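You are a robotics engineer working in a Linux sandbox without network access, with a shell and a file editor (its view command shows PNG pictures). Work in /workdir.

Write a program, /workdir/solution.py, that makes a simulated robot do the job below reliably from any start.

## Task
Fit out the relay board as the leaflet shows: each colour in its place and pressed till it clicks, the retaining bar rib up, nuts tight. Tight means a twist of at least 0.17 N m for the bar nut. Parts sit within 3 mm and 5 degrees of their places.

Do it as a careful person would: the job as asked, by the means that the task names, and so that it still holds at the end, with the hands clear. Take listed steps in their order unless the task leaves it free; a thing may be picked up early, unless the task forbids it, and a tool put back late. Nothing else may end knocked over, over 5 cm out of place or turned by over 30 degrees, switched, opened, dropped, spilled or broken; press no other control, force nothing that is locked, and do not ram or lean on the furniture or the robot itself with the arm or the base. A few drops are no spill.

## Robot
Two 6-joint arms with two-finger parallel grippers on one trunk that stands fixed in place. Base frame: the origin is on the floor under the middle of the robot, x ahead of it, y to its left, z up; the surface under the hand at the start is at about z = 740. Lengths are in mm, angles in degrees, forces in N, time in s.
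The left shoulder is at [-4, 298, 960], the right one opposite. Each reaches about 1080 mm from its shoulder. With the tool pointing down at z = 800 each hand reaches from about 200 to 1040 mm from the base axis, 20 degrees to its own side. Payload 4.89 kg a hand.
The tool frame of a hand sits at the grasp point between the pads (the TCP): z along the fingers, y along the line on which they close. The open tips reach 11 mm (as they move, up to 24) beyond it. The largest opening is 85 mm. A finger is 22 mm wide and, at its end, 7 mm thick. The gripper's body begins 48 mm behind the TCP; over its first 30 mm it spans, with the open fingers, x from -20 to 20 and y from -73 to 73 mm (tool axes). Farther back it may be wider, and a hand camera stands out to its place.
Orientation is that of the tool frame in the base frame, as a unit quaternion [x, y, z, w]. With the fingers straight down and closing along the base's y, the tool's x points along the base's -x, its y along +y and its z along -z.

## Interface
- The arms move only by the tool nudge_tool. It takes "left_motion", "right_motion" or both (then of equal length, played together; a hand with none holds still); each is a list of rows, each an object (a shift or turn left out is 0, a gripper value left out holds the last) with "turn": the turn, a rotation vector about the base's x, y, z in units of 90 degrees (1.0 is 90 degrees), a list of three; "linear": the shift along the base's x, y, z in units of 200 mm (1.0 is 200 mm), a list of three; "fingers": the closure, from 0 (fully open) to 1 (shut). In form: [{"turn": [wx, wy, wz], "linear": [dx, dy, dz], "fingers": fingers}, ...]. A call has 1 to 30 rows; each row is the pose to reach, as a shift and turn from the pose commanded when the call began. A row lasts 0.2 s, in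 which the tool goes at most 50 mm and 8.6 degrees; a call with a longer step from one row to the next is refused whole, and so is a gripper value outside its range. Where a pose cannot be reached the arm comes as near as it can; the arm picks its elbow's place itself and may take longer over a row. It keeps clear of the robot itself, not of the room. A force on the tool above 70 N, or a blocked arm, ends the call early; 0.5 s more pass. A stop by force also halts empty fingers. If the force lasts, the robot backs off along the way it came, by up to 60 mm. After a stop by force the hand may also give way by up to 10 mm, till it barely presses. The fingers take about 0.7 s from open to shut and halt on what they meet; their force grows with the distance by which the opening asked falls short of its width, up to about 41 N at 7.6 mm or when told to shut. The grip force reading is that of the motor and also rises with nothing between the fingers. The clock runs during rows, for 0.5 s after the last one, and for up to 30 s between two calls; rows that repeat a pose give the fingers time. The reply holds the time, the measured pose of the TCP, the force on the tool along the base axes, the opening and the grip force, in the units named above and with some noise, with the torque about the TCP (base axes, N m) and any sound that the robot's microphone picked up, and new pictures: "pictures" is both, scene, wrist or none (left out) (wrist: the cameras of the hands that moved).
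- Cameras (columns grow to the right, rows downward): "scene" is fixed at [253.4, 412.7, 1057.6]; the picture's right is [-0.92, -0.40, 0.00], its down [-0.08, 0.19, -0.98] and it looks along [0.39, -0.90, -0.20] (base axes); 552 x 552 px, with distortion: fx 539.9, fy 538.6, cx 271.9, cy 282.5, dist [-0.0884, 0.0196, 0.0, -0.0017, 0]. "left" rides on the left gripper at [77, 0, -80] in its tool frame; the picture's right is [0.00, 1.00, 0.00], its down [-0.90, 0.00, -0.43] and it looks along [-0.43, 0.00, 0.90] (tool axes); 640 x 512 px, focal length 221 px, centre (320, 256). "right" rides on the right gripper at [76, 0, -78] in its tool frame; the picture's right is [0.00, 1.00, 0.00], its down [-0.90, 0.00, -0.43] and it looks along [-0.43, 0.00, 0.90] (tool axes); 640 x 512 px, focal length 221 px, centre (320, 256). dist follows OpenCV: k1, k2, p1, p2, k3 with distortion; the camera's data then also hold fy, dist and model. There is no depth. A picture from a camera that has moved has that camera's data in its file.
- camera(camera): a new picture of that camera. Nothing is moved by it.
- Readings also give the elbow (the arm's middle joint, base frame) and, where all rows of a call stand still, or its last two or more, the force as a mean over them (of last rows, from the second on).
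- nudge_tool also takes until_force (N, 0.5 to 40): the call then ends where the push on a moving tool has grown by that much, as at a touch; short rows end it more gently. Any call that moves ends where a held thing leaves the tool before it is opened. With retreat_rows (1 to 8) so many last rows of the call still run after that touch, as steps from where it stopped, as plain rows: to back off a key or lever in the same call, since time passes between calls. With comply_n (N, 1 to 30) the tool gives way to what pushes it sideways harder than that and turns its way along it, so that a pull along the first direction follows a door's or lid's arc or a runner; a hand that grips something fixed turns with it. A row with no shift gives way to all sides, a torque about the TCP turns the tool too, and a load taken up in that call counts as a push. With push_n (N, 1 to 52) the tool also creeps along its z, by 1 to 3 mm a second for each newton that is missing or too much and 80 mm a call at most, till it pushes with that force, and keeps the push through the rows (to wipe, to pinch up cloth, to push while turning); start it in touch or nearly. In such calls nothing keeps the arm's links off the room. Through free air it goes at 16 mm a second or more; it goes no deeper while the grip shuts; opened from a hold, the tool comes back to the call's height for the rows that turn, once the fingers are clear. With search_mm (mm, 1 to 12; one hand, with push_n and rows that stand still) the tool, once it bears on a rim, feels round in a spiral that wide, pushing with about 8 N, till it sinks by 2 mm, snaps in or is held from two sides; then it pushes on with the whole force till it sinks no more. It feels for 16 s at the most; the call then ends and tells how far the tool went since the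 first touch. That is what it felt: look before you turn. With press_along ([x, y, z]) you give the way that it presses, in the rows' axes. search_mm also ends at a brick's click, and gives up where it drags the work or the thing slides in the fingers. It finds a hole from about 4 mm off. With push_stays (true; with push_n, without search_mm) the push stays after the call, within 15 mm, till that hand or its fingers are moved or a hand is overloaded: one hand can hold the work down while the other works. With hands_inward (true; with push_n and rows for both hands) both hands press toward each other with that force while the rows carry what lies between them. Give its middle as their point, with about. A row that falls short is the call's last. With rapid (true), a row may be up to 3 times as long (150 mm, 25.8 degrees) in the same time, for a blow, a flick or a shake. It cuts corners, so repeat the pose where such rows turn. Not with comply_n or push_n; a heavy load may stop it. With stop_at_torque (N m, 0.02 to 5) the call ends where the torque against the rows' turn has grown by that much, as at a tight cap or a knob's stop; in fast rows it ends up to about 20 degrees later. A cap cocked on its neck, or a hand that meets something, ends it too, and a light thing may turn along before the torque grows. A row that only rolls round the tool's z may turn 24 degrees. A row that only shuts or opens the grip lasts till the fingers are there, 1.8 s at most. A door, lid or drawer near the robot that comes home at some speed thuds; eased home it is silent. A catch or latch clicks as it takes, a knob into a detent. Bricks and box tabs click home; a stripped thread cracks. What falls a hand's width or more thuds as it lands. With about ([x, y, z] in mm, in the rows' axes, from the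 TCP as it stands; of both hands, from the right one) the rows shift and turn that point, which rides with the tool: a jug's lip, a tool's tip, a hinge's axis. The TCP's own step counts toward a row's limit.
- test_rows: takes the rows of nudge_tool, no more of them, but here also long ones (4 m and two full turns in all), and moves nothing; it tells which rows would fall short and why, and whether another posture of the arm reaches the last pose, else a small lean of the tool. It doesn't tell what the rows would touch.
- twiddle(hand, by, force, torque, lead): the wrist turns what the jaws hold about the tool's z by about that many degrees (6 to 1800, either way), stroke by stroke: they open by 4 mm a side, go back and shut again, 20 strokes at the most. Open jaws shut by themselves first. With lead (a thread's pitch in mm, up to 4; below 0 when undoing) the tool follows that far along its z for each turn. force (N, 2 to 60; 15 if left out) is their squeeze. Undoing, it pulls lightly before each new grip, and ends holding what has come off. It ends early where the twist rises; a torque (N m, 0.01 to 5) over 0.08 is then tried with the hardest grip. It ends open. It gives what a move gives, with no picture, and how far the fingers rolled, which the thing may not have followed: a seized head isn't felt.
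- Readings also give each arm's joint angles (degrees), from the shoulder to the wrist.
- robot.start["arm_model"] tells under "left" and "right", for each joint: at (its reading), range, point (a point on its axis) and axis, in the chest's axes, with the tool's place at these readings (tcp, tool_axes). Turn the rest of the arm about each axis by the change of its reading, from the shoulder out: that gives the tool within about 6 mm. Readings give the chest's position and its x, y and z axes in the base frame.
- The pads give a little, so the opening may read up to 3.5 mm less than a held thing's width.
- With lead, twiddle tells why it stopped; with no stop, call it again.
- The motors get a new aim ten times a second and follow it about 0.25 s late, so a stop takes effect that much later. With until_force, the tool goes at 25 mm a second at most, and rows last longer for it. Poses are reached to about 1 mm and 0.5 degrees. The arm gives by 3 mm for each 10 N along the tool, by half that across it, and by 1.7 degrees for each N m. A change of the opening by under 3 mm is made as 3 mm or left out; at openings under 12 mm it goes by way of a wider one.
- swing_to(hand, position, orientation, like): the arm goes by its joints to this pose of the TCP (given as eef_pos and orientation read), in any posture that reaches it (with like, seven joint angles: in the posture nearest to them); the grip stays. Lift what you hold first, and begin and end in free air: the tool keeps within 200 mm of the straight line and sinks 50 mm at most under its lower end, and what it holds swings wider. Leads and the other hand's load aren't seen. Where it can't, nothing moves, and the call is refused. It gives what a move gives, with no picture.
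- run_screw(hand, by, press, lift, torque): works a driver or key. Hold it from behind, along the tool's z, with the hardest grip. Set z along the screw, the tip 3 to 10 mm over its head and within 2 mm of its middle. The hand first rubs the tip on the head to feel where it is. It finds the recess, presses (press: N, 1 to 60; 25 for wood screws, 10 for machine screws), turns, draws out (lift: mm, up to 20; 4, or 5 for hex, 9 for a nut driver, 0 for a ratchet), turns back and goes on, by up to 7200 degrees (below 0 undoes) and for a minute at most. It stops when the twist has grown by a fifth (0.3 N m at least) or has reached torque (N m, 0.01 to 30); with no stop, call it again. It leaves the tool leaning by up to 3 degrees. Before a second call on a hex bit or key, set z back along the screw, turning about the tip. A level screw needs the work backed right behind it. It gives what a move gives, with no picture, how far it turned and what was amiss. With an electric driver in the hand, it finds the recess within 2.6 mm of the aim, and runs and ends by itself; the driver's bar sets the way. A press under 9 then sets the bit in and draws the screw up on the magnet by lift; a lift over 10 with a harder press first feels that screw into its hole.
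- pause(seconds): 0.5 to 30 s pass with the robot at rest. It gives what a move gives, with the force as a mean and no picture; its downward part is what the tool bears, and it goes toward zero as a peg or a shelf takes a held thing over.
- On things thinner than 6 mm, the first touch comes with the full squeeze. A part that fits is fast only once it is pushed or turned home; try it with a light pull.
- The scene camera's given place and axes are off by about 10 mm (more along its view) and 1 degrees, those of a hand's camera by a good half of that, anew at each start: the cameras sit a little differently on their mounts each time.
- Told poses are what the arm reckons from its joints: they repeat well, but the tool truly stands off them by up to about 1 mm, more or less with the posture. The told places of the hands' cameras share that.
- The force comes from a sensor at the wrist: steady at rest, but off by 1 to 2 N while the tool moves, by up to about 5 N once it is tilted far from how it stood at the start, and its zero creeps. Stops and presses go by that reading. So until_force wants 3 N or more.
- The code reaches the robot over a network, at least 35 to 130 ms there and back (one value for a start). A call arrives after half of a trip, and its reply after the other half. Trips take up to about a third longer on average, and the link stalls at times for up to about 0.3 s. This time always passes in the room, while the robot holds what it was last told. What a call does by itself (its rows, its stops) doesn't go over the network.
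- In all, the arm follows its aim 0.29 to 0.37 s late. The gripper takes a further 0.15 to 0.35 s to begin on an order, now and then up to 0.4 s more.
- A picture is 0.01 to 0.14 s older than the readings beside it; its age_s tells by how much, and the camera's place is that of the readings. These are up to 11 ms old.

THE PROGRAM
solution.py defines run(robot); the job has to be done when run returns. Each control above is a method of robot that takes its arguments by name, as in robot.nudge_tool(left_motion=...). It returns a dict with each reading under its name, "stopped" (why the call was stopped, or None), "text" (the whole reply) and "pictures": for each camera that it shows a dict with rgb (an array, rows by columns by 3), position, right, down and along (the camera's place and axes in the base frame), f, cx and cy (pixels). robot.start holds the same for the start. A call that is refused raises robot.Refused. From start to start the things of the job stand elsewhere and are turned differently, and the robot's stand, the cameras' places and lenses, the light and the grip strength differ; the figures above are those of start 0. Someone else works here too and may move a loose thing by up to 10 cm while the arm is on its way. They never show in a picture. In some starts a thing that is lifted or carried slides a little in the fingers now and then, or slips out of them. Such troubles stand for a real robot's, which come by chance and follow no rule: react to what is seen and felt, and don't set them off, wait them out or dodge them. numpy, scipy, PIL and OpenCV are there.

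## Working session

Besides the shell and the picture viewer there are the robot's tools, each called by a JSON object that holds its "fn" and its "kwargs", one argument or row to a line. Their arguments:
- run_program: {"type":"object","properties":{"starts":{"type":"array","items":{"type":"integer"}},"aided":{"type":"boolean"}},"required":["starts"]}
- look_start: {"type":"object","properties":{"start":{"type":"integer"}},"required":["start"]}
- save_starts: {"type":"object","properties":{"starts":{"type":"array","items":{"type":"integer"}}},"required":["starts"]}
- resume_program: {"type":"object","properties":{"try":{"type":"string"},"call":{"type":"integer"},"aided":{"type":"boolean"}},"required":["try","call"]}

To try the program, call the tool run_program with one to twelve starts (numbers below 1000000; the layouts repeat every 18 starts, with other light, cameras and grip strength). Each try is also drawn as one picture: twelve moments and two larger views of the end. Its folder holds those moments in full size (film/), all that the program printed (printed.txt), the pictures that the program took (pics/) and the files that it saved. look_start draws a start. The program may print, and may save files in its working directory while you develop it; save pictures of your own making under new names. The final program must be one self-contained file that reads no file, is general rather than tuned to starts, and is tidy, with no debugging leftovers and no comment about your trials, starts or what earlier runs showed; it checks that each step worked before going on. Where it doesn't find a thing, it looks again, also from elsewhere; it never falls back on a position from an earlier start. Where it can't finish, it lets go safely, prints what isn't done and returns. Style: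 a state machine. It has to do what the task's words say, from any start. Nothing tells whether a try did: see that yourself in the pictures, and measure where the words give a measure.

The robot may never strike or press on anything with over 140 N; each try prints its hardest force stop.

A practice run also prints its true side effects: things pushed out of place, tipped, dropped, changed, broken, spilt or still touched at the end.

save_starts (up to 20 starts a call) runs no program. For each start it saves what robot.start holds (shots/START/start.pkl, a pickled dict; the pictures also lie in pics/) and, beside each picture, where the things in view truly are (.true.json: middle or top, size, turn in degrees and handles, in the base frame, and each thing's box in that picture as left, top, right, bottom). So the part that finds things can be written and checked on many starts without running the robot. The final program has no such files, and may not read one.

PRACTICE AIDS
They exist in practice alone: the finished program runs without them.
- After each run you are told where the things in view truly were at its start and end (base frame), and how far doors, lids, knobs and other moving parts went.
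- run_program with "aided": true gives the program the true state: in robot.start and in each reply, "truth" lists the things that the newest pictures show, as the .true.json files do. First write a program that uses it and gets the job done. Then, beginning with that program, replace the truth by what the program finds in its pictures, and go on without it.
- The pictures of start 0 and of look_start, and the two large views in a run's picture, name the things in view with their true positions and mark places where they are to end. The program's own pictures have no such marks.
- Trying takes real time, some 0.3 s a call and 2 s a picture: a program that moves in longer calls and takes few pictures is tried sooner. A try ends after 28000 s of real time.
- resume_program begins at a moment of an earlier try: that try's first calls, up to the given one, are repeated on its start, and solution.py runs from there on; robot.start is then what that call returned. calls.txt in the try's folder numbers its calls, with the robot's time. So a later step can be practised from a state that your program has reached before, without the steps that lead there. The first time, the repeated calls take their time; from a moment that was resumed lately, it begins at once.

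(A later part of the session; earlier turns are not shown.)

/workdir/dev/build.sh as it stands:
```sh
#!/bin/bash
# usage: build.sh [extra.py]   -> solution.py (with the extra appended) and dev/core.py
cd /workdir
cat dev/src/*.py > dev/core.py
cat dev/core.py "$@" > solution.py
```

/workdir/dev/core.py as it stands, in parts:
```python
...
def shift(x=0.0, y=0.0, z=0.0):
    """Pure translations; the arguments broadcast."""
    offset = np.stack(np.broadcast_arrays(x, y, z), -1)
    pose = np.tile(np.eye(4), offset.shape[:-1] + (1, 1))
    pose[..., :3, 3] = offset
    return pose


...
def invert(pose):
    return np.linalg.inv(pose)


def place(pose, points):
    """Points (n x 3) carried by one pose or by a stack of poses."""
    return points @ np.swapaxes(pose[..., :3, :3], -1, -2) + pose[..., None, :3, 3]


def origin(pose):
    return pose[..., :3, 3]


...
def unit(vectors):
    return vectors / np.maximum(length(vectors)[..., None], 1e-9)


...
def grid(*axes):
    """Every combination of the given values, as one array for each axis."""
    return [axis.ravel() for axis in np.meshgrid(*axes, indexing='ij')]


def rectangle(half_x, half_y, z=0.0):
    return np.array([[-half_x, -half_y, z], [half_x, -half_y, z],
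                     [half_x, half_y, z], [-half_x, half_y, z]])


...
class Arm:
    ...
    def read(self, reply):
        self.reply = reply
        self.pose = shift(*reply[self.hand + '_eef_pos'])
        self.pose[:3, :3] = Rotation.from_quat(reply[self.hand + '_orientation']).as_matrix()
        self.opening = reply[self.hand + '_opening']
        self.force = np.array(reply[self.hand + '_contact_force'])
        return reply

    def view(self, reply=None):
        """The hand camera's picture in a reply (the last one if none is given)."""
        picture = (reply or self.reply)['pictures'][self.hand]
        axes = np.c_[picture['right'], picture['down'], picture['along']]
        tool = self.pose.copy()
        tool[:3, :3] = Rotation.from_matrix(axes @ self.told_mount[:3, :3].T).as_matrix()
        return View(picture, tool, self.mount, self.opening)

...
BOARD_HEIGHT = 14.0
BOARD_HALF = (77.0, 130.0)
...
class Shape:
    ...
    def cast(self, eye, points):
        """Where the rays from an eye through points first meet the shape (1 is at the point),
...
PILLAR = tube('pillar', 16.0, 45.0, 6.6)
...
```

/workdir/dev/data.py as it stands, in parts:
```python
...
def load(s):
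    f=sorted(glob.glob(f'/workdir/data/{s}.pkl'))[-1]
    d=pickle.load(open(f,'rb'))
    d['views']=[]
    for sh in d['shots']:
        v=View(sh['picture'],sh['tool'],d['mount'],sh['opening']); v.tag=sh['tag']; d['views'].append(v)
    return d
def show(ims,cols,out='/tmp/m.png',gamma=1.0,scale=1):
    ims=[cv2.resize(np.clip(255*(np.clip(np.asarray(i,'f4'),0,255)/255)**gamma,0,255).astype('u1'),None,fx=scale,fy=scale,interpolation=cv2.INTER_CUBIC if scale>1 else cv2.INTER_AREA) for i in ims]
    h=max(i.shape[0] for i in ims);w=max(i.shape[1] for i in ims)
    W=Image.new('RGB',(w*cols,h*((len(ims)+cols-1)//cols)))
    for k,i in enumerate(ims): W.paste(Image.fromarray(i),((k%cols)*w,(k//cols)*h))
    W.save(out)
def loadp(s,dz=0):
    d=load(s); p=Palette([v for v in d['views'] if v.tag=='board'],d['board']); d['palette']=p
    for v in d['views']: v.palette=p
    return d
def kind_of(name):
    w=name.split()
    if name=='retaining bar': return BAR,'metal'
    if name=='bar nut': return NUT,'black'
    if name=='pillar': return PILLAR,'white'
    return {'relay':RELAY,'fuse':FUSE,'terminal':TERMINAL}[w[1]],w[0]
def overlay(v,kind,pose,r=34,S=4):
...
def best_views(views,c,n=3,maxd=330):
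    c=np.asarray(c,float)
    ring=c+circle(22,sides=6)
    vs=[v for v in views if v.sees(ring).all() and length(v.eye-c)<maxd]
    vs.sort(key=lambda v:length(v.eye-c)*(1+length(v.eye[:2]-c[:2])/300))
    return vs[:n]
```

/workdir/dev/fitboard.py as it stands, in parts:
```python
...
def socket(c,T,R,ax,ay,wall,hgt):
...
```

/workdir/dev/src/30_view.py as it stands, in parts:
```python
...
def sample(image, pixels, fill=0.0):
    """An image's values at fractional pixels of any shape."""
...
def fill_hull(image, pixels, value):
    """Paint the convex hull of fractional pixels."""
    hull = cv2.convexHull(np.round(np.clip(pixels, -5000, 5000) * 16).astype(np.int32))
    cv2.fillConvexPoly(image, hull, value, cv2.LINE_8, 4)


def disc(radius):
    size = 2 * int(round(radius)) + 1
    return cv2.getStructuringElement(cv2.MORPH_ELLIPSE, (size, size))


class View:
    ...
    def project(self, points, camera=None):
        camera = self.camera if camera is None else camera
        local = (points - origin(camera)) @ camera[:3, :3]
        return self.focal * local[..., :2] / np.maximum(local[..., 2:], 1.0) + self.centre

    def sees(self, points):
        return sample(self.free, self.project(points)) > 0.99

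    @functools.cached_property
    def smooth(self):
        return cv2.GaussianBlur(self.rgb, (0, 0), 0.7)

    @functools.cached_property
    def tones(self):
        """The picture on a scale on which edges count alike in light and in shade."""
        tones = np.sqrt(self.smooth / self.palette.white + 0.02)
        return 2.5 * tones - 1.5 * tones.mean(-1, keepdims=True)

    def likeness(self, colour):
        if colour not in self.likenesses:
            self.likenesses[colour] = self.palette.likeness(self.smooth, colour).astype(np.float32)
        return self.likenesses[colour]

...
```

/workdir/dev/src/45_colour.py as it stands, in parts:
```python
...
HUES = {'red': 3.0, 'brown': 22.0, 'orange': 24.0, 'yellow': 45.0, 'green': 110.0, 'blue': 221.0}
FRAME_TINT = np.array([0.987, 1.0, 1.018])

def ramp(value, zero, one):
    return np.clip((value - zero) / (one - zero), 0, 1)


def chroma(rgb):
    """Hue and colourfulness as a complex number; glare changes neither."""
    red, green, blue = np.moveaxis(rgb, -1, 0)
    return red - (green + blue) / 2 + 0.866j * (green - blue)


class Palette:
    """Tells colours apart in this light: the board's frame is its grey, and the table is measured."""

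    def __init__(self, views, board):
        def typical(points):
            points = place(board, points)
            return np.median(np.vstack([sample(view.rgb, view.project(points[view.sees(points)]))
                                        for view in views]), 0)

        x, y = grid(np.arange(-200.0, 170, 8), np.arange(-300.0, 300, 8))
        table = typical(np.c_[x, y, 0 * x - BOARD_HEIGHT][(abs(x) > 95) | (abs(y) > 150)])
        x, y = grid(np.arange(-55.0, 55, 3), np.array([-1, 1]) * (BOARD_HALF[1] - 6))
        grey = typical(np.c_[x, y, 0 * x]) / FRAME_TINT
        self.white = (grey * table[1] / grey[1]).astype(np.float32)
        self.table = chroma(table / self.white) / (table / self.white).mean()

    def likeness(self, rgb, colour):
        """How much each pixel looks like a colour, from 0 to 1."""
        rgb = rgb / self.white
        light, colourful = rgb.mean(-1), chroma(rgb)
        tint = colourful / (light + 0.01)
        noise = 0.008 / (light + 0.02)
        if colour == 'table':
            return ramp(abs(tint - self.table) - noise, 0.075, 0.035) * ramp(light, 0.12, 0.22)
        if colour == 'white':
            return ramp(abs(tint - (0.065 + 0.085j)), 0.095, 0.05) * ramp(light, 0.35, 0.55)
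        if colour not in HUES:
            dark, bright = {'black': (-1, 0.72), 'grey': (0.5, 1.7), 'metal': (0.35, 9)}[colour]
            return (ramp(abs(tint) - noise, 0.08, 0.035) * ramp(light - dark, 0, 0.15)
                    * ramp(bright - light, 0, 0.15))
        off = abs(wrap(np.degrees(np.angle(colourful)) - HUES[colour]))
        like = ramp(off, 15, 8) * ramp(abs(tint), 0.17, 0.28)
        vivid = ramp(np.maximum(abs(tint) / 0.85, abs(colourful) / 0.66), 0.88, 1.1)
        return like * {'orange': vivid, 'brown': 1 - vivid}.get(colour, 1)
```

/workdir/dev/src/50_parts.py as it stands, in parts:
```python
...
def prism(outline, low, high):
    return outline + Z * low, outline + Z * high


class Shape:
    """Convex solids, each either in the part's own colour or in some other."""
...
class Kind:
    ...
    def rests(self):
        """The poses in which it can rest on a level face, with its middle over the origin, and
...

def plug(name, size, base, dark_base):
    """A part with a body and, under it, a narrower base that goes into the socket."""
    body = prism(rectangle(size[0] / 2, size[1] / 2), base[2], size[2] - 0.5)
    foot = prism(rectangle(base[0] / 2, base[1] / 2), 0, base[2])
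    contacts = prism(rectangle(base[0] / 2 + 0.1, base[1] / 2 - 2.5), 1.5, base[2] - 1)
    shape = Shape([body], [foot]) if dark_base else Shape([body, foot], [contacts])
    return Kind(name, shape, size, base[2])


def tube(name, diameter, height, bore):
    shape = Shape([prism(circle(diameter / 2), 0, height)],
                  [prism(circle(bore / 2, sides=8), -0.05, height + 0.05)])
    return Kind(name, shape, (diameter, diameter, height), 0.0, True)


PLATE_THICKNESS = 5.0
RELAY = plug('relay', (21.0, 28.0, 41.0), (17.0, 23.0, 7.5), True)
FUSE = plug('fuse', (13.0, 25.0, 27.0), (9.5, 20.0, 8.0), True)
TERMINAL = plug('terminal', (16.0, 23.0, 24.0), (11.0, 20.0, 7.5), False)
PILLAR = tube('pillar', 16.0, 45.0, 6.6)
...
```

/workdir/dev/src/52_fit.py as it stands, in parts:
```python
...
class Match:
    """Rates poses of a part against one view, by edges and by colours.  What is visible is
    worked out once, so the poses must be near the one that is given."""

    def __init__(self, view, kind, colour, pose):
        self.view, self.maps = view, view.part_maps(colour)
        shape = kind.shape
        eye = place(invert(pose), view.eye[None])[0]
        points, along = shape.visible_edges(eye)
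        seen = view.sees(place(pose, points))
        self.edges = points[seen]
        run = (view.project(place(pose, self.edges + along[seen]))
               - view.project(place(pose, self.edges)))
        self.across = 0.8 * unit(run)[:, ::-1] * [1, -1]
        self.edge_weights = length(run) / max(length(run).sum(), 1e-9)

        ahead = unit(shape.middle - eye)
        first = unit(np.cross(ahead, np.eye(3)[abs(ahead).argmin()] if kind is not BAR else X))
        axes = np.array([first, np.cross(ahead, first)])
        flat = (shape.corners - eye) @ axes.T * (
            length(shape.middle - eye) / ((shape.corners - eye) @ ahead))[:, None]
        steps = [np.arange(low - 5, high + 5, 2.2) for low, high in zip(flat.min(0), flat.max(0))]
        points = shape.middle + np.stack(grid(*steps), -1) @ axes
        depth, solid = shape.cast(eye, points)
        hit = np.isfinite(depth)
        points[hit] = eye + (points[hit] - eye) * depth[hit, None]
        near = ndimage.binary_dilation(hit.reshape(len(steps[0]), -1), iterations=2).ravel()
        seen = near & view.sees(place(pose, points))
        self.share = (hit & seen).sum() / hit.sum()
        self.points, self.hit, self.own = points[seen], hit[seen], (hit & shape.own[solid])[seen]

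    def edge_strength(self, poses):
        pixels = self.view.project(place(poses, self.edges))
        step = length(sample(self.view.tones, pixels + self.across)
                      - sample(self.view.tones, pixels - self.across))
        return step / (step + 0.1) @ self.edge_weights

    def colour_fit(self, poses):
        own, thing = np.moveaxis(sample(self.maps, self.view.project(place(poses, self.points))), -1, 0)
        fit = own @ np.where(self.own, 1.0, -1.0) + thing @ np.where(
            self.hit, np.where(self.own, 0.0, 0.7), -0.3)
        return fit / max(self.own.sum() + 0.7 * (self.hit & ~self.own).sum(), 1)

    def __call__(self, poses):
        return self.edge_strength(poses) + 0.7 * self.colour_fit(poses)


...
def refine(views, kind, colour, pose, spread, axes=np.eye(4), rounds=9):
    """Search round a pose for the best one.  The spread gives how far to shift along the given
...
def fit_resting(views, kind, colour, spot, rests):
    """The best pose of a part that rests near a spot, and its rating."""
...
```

View /tmp/m.png

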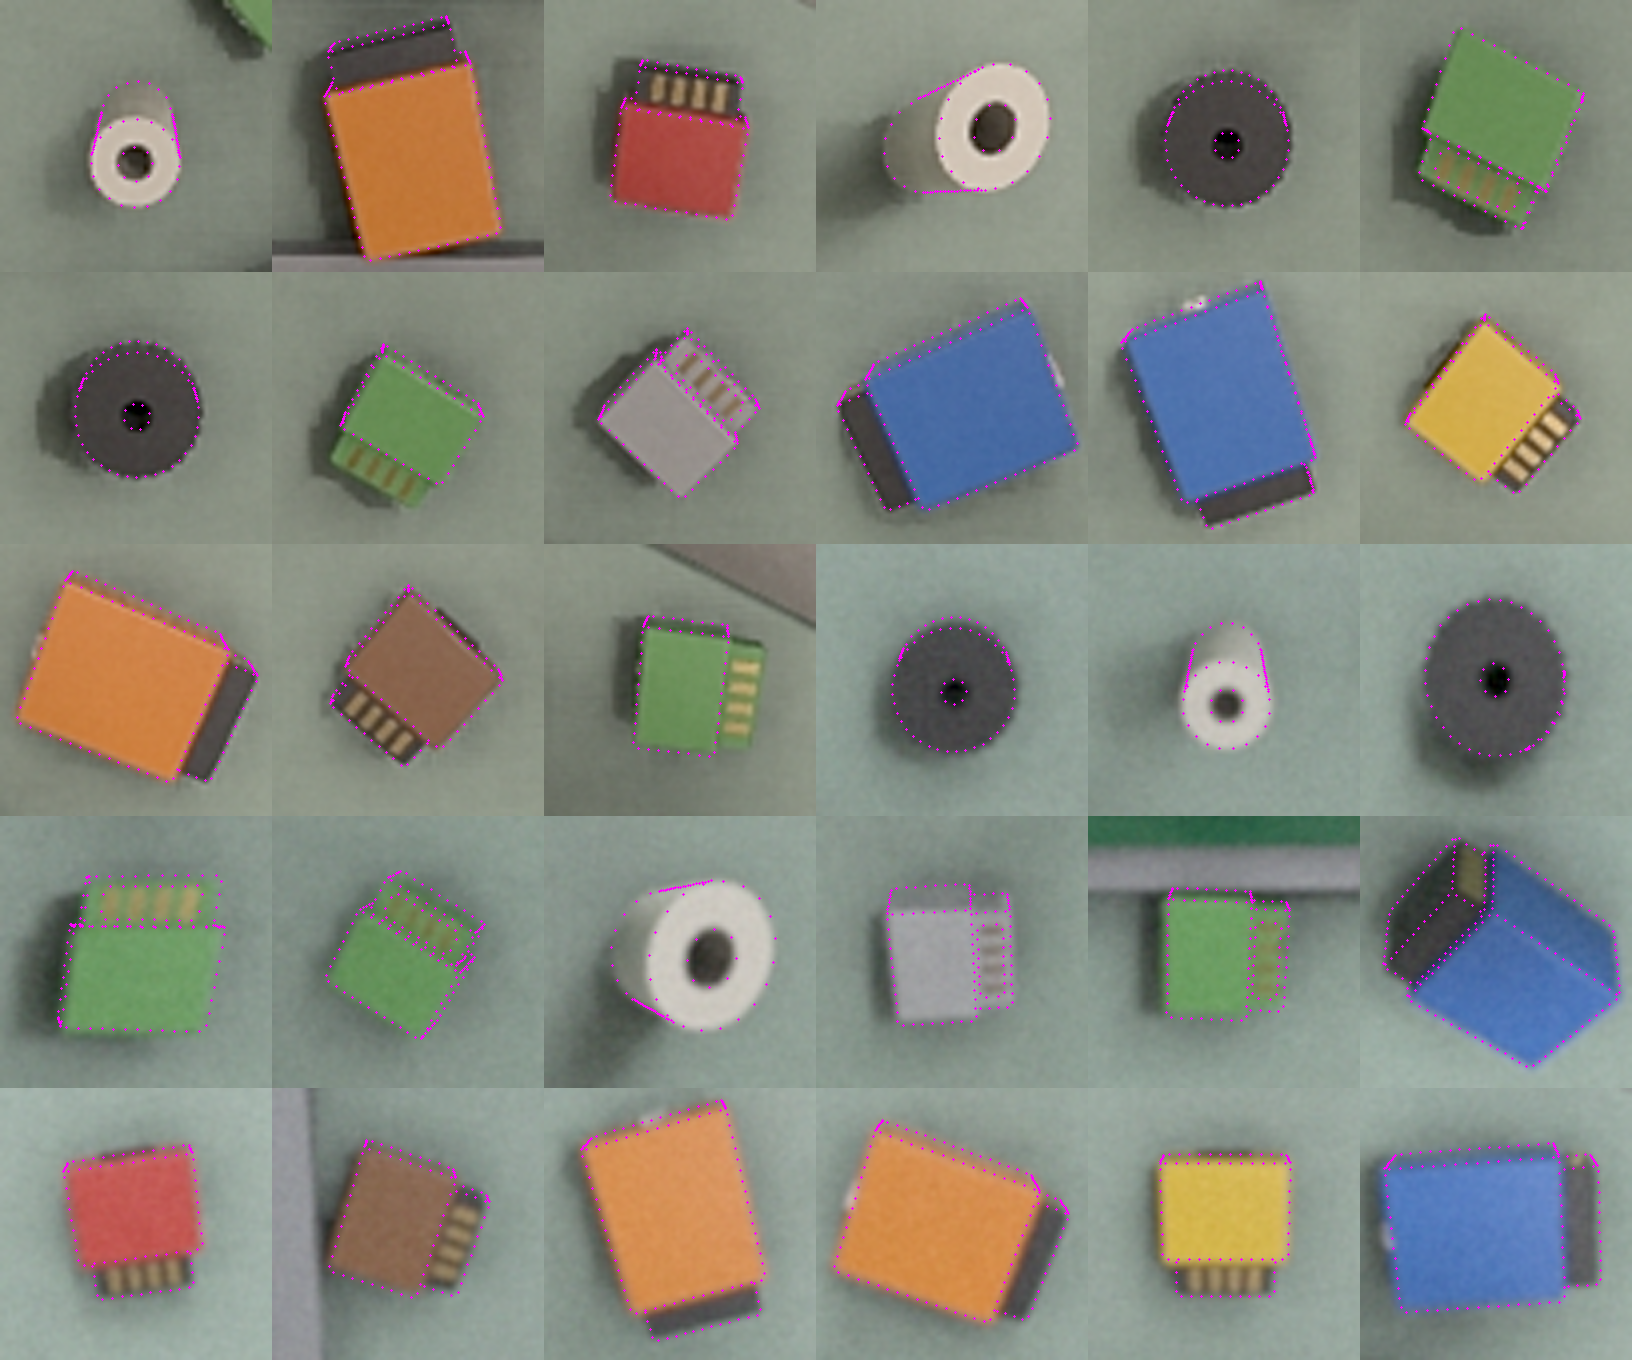

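```bash
cd /workdir; python3 - <<'E'
p='/workdir/dev/src/50_parts.py'; s=open(p).read()
a=s.index('def plug('); b=s.index('def tube(')
s=s[:a]+'''def plug(name, size, base):
    """A part with a body and, under it, a narrower base that goes into the socket."""
    shape = Shape([prism(rectangle(size[0] / 2, size[1] / 2), base[2], size[2])],
                  [prism(rectangle(base[0] / 2, base[1] / 2), 0, base[2])])
    return Kind(name, shape, size, base[2])


'''+s[b:]
s=s.replace("(21.0, 28.0, 41.0), (17.0, 23.0, 7.5), True)","(21.0, 28.0, 40.0), (17.0, 23.0, 7.5))").replace("(13.0, 25.0, 27.0), (9.5, 20.0, 8.0), True)","(13.0, 25.0, 26.0), (9.5, 20.0, 8.0))").replace("(16.0, 23.0, 24.0), (11.0, 20.0, 7.5), False)","(16.0, 23.0, 23.0), (11.0, 20.0, 7.5))")
open(p,'w').write(s)
p='/workdir/dev/src/52_fit.py'; s=open(p).read()
a=s.index("        self.points, self.hit, self.own"); b=s.index("    def edge_strength")
s=s[:a]+'''        self.points = points[seen]
        role = (1 * hit + (hit & shape.own[solid]))[seen]
        self.weights = self.COLOUR_WEIGHTS[role].ravel() / max((role > 0).sum(), 1)

'''+s[b:]
a=s.index("        own, thing = np.moveaxis"); b=s.index("    def __call__")
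s=s[:a]+'''        values = sample(self.maps, self.view.project(place(poses, self.points)))
        return values.reshape(poses.shape[:-2] + (-1,)) @ self.weights

'''+s[b:]
s=s.replace('''so the poses must be near the one that is given."""
''','''so the poses must be near the one that is given."""

    # What the part's colour, and any colour but the table's, count for: round the part, on its
    # other solids and on its own.
    COLOUR_WEIGHTS = np.array([[-1.0, -0.4], [-0.5, 1.0], [1.0, 0.0]])
''')
open(p,'w').write(s)
E
dev/build.sh; cat > /tmp/dims.py <<'E'
from data import *
import sys
inst={k:[] for k in('relay','fuse','terminal')}
for s in (4,6,8,11,13,14):
    d=loadp(s); lev=origin(d['board'])[2]-14+1
    for t in d['truth']:
        kind,col=kind_of(t['name'])
        if kind.name not in inst or sum(i[3]==s for i in inst[kind.name])>=2: continue
        c=np.array(t['centre']); vs=best_views(d['views'],c,6,260)
        pose,q=fit_resting(vs,kind,col,[c[0],c[1],lev],kind.rests[1:2])
        pose,q=refine(vs,kind,col,pose,(.5,.5,1,0,0,1))
        inst[kind.name].append((vs,col,pose,s))
for name,dims in (('relay',[21,28,40,17,23,7.5]),('fuse',[13,25,26,9.5,20,8]),('terminal',[16,23,23,11,20,7.5])):
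    dims=np.array(dims,float)
    for it in range(2):
        for j in range(6):
            ds=np.array([-1.5,-1,-.5,0,.5,1,1.5]); sc=[]
            for dd in ds:
                D=dims.copy(); D[j]+=dd; k=plug(name,tuple(D[:3]),tuple(D[3:])); tot=0
                for vs,col,pose,s in inst[name]:
                    ms=[Match(v,k,col,pose) for v in vs]
                    x,z=grid(np.linspace(-.8,.8,5),np.linspace(-.8,.8,5))
                    tot+=sum(m.edge_strength(pose@shift(x,0,z)) for m in ms).max()/len(ms)
                sc.append(tot)
            dims[j]+=ds[np.argmax(sc)]
        k=plug(name,tuple(dims[:3]),tuple(dims[3:]))
        inst[name]=[(vs,col,refine(vs,k,col,pose,(.5,.5,.7,0,0,1),rounds=5)[0],s) for vs,col,pose,s in inst[name]]
        print(name,dims,flush=True)
E
time dev/py /tmp/dims.py
```

```text
relay [20.  28.  41.  15.5 24.   7. ]
relay [19.5 27.5 40.5 15.5 24.   6.5]
fuse [12.5 24.5 27.   8.  20.   7. ]
fuse [11.5 24.5 26.5  9.  20.   6.5]
terminal [14.5 22.5 23.5 10.  20.   7. ]
terminal [15.  22.5 23.5 10.  20.   7. ]
real	1m20.370s
user	1m14.678s
sys	0m5.638s
```

```bash
cd /workdir; python3 - <<'E'
p='/workdir/dev/src/50_parts.py'; s=open(p).read()
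s=s.replace("(21.0, 28.0, 40.0), (17.0, 23.0, 7.5))","(21.0, 28.0, 40.5), (17.0, 23.5, 7.0))").replace("(13.0, 25.0, 26.0), (9.5, 20.0, 8.0))","(13.0, 25.0, 26.5), (9.5, 20.0, 7.0))").replace("(16.0, 23.0, 23.0), (11.0, 20.0, 7.5))","(16.0, 23.0, 23.5), (11.0, 20.0, 7.0))")
open(p,'w').write(s)
E
dev/build.sh; cat > /tmp/a.py <<'E'
from data import *
ims=[]
for s,ks in ((0,(8,11)),(10,(9,11)),(16,(10,12))):
    d=loadp(s)
    for k in ks:
        v=d['views'][k]
        t=v.likeness('table')
        o=np.stack([v.likeness('metal')*255,t*160,np.maximum(v.likeness('white'),v.likeness('black')*.6)*255],-1)
        ims+=[v.rgb[:420]*1.3,o[:420]]
show(ims,4,scale=0.78)
E
dev/py /tmp/a.py
```

```text
(no output)
```

View /tmp/m.png

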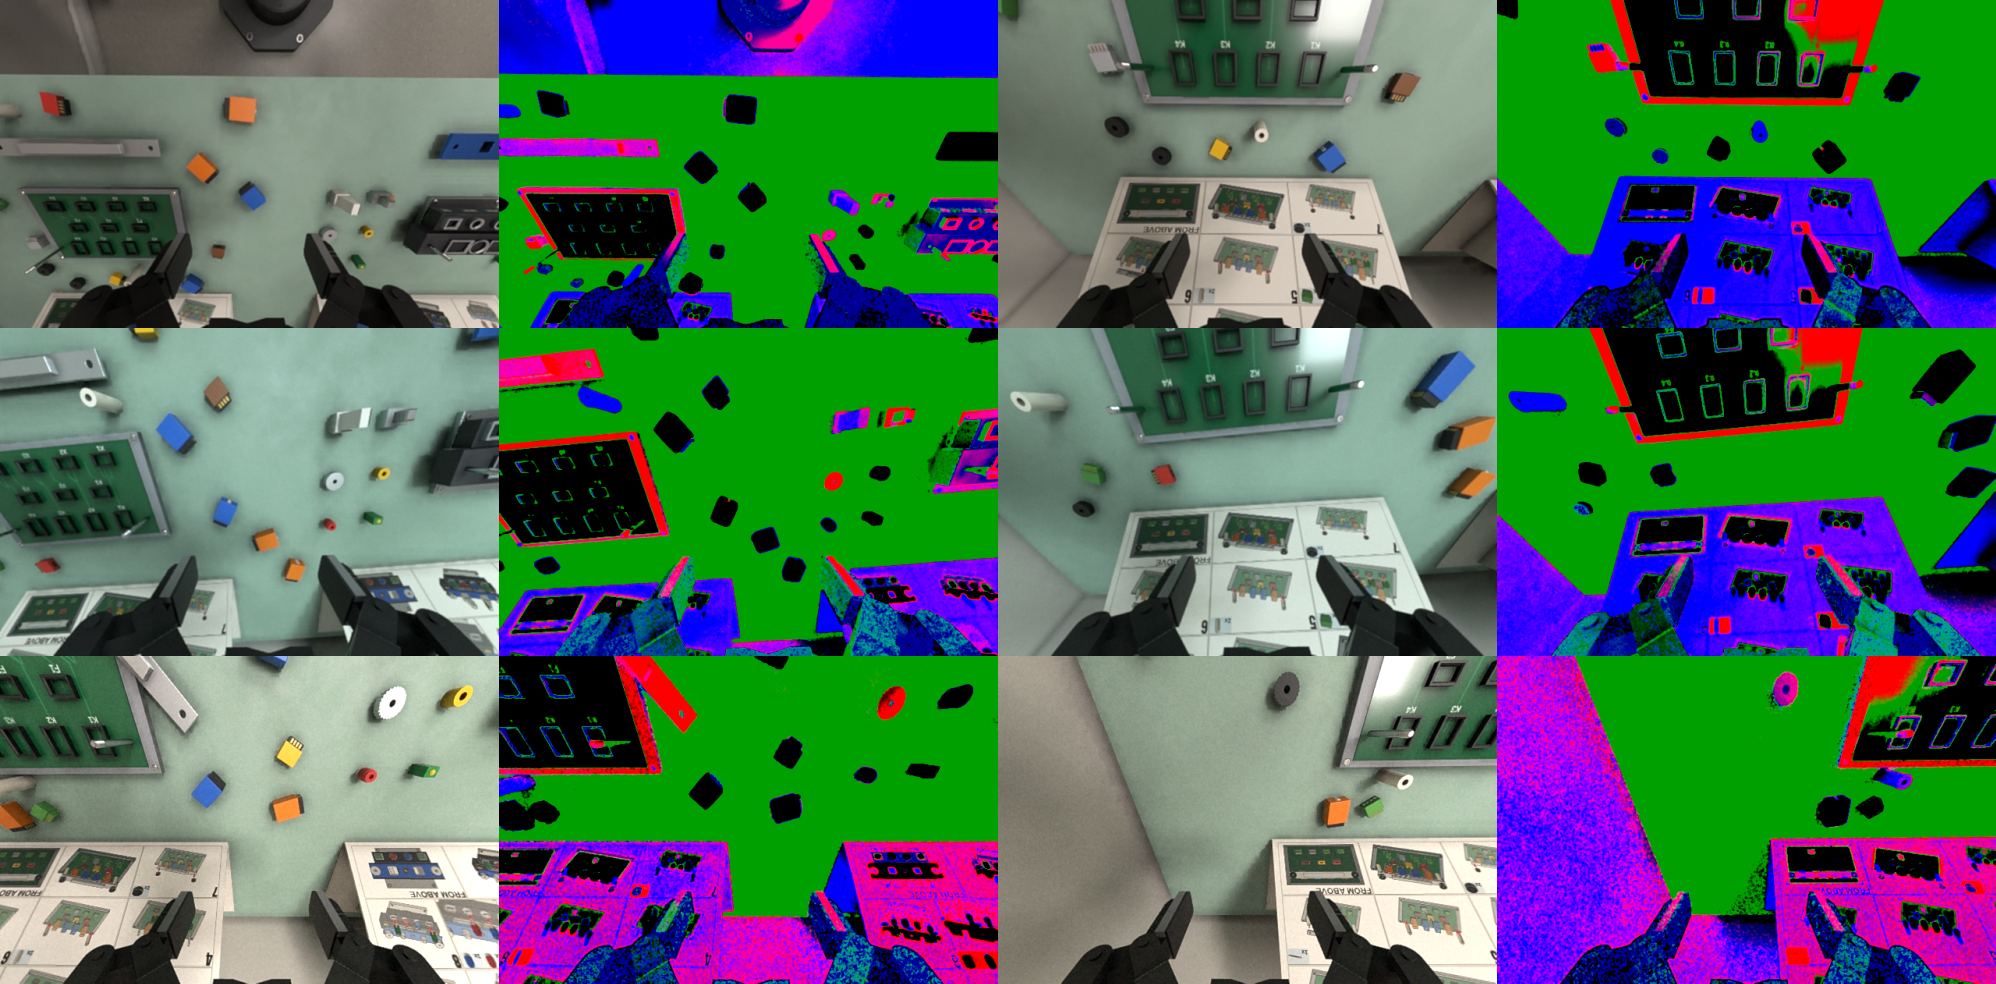

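```bash
cd /workdir; python3 - <<'E'
p='/workdir/dev/src/45_colour.py'; s=open(p).read()
a=s.index('class Palette'); b=s.index('    def likeness')
s=s[:a]+'''class Palette:
    """Tells colours apart in the light of the day, which the table round the board shows."""

    def __init__(self, views, board):
        x, y = grid(np.arange(-200.0, 170, 8), np.arange(-300.0, 300, 8))
        points = place(board, np.c_[x, y, 0 * x - BOARD_HEIGHT][(abs(x) > 95) | (abs(y) > 150)])
        table = np.median(np.vstack([sample(view.rgb, view.project(points[view.sees(points)]))
                                     for view in views]), 0)
        self.white = (table / TABLE_COLOUR).astype(np.float32)

'''+s[b:]
s=s.replace("FRAME_TINT = np.array([0.987, 1.0, 1.018])","TABLE_COLOUR = np.array([0.878, 1.0, 0.905])")
s=s.replace('''            return ramp(abs(tint - self.table) - noise, 0.075, 0.035) * ramp(light, 0.12, 0.22)
''','''            off = abs(tint - chroma(TABLE_COLOUR) / TABLE_COLOUR.mean())
            return ramp(off - noise, 0.075, 0.035) * ramp(light, 0.22, 0.36)
''')
open(p,'w').write(s)
E
cat > dev/src/55_map.py <<'E'


# ------------------------------------------------------------------------------- the table top
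# Maps have cells of 1 mm.  Their frame is the board's, lowered to the table.

MAP_LOW = np.array([-420, -560])
MAP_SIZE = np.array([920, 1360])
UNSEEN = 255
LEVELS = (0, 3, 6, 10, 14, 18, 22, 27, 32, 38, 45, 52, 60, 70, 82, 96, 115, 140, 170, 210)


def footprint(points, margin=0):
    """The cells under the hull of some points."""
    cells = np.zeros(MAP_SIZE, np.uint8)
    fill_hull(cells, (points[:, :2] - MAP_LOW)[:, ::-1], 1)
    return cv2.dilate(cells, disc(margin)) > 0


def paint(heights, shape, pose):
    """Raise a map to the top of a shape."""
    corners = place(pose, shape.corners)[:, :2]
    low = np.clip(np.floor(corners.min(0)).astype(int) - MAP_LOW, 0, MAP_SIZE - 1)
    high = np.clip(np.ceil(corners.max(0)).astype(int) - MAP_LOW, 0, MAP_SIZE - 1) + 1
    x, y = grid(*[np.arange(a, b) for a, b in zip(low, high)])
    far = 1e6
    eye = np.r_[corners.mean(0), far]
    depth = shape.cast(place(invert(pose), eye[None])[0],
                       place(invert(pose), np.c_[x + MAP_LOW[0], y + MAP_LOW[1], 0 * x]))[0]
    heights[x, y] = np.maximum(heights[x, y], np.clip(np.round(far * (1 - depth)), 0, UNSEEN))


class TableMap:
    """How high things on the table can be at the most: nothing stands where a camera has seen
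    through to the bare table."""

    def __init__(self, table):
        self.table = table
        self.heights = np.full(MAP_SIZE, UNSEEN, np.uint8)
        self.bare = np.zeros(MAP_SIZE, bool)

    def homography(self, view, level):
        """From the map's columns and rows at a level to a view's pixels."""
        lens = np.array([[view.focal, 0, view.centre[0], 0], [0, view.focal, view.centre[1], 0],
                         [0, 0, 1, 0]])
        cells = np.array([[0, 1, MAP_LOW[0]], [1, 0, MAP_LOW[1]], [0, 0, level], [0, 0, 1]])
        return lens @ invert(view.camera) @ self.table @ cells

    def to_map(self, view, mask, level):
        return cv2.warpPerspective(mask, self.homography(view, level), tuple(MAP_SIZE[::-1]),
                                   flags=cv2.INTER_NEAREST | cv2.WARP_INVERSE_MAP) > 0

    def update(self, view, known):
        """Lower the map where a view shows bare table, and raise it where the view shows
        something that neither the map nor the known heights account for."""
        height = view.eye[2] - origin(self.table)[2]
        levels = [level for level in LEVELS if level < height - 25]
        usable = (view.free > 0.99) & (-view.rays[..., 2] > max(height / 480, 0.4))
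        table = view.likeness('table')
        clear = cv2.morphologyEx((usable & (table > 0.5)).astype(np.uint8), cv2.MORPH_OPEN, disc(1))
        for level in levels[::-1]:
            seen = self.to_map(view, clear, level)
            self.heights[seen & (self.heights > level)] = level
        self.bare |= seen
        standing = np.maximum(self.heights, known)
        hidden = np.zeros_like(clear)
        for level in levels:
            hidden |= cv2.warpPerspective((standing > level).astype(np.uint8),
                                          self.homography(view, level), clear.shape[::-1],
                                          flags=cv2.INTER_NEAREST)
        new = usable & (table < 0.2) & (cv2.dilate(hidden, disc(4)) == 0)
        new = cv2.morphologyEx(new.astype(np.uint8), cv2.MORPH_OPEN, disc(3))
        for level in levels if new.any() else ():
            if 0 < level <= PILLAR.size[2]:
                self.heights[self.to_map(view, new, level) & (self.heights < level)] = level
E
python3 - <<'E'
p='/workdir/dev/src/30_view.py'; s=open(p).read()
s=s.replace('''    @functools.cached_property
    def smooth''','''    @property
    def rays(self):
        """The direction in which each pixel looks."""
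        rows, columns = np.indices(self.rgb.shape[:2], np.float32)
        local = np.stack([columns - self.centre[0], rows - self.centre[1], 0 * rows + self.focal], -1)
        return unit(local) @ self.camera[:3, :3].T

    @functools.cached_property
    def smooth''')
open(p,'w').write(s)
E
dev/build.sh; cat > /tmp/a.py <<'E'
from data import *
ims=[]
for s in (0,2,10,16):
    d=loadp(s); m=TableMap(d['board']@shift(z=-12))
    known=np.zeros(MAP_SIZE,np.uint8); known[footprint(rectangle(*BOARD_HALF))]=21
    t0=time.time()
    for v in d['views']:
        if v.tag in('board','survey'): m.update(v,known)
    print(time.time()-t0)
    H=m.heights
    im=cv2.applyColorMap(np.clip(H.astype(int)*3,0,255).astype('u1'),cv2.COLORMAP_JET)[...,::-1].copy(); im[H==0]=255; im[H==255]=0
    ims.append(im[::-1,::-1])
show(ims,2,scale=0.7)
E
dev/py /tmp/a.py
```

```text
3.093581438064575
3.4529294967651367
2.585530996322632
3.380659580230713
```

View /tmp/m.png

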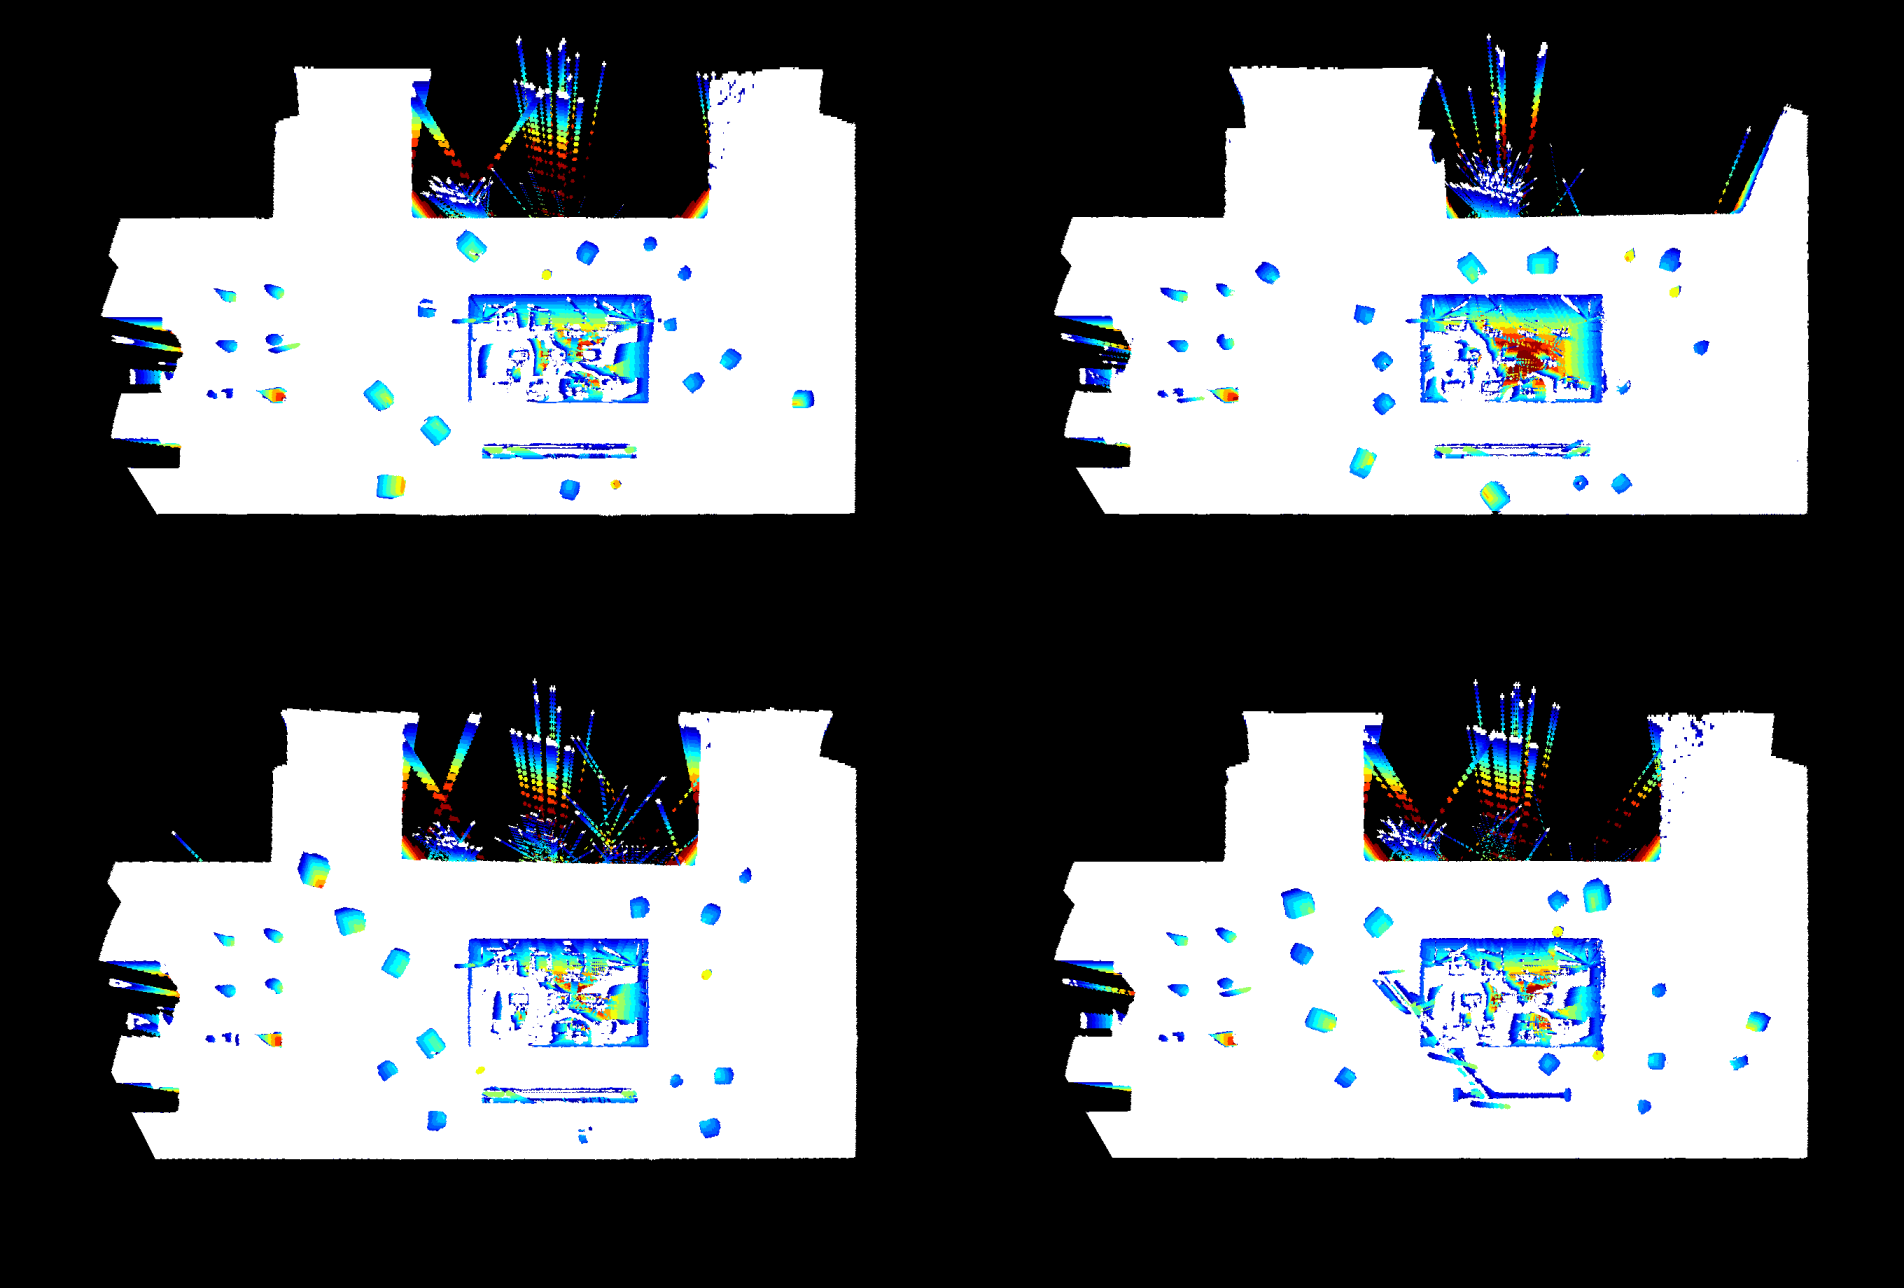

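```bash
cd /workdir; cat > /tmp/a.py <<'E'
from data import *
for s in (0,4,13):
    d=loadp(s); T=d['board']@shift(z=-12)
    vs=[v for v in d['views'] if v.tag in('survey','leaflet','board')]
    res=[]
    for x0 in np.arange(178,196,2.):
      for ang in np.arange(54,72,1.):
        u,y=grid(np.arange(10,200,2.),np.arange(-120,180,2.))
        P=place(T,np.c_[x0+u*math.cos(math.radians(ang)),y,u*math.sin(math.radians(ang))])
        vals=[];ws=[]
        for v in vs:
            w=v.sees(P)
            if w.mean()<0.2: continue
            g=np.log(sample(v.smooth[...,0],v.project(P))+10); g-=np.median(g[w]); vals.append(g); ws.append(w)
        vals=np.array(vals);ws=np.array(ws,float); m=(vals*ws).sum(0)/np.maximum(ws.sum(0),1)
        res.append((((vals-m)**2*ws).sum()/np.maximum(ws.sum(0)-1,0).sum(),x0,ang))
    print(s,sorted(res)[:3])
_,x0,ang=min(res)
u,y=grid(np.arange(340,-20,-1.),np.arange(300,-250,-1.))
P=place(T,np.c_[x0+u*math.cos(math.radians(ang)),y,u*math.sin(math.radians(ang))])
sc=pickle.load(open('shots/13/start.pkl','rb'))
ims=[sample(v.rgb,v.project(P)).reshape(360,550,3) for v in vs if v.tag=='leaflet']+[sample(v.rgb,v.project(P)).reshape(360,550,3) for v in vs[-5:-3]]
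show(ims,3)
E
dev/py /tmp/a.py
```

```text
0 [(np.float64(0.006033722179645322), np.float64(184.0), np.float64(60.0)), (np.float64(0.006401388139723917), np.float64(186.0), np.float64(61.0)), (np.float64(0.00644689803334), np.float64(184.0), np.float64(59.0))]
4 [(np.float64(0.010873875754716445), np.float64(182.0), np.float64(59.0)), (np.float64(0.010924355776213127), np.float64(182.0), np.float64(58.0)), (np.float64(0.01130757081704159), np.float64(186.0), np.float64(61.0))]
13 [(np.float64(0.03831403369349647), np.float64(182.0), np.float64(60.0)), (np.float64(0.03844871965658459), np.float64(180.0), np.float64(58.0)), (np.float64(0.03869442876604991), np.float64(178.0), np.float64(57.0))]
```

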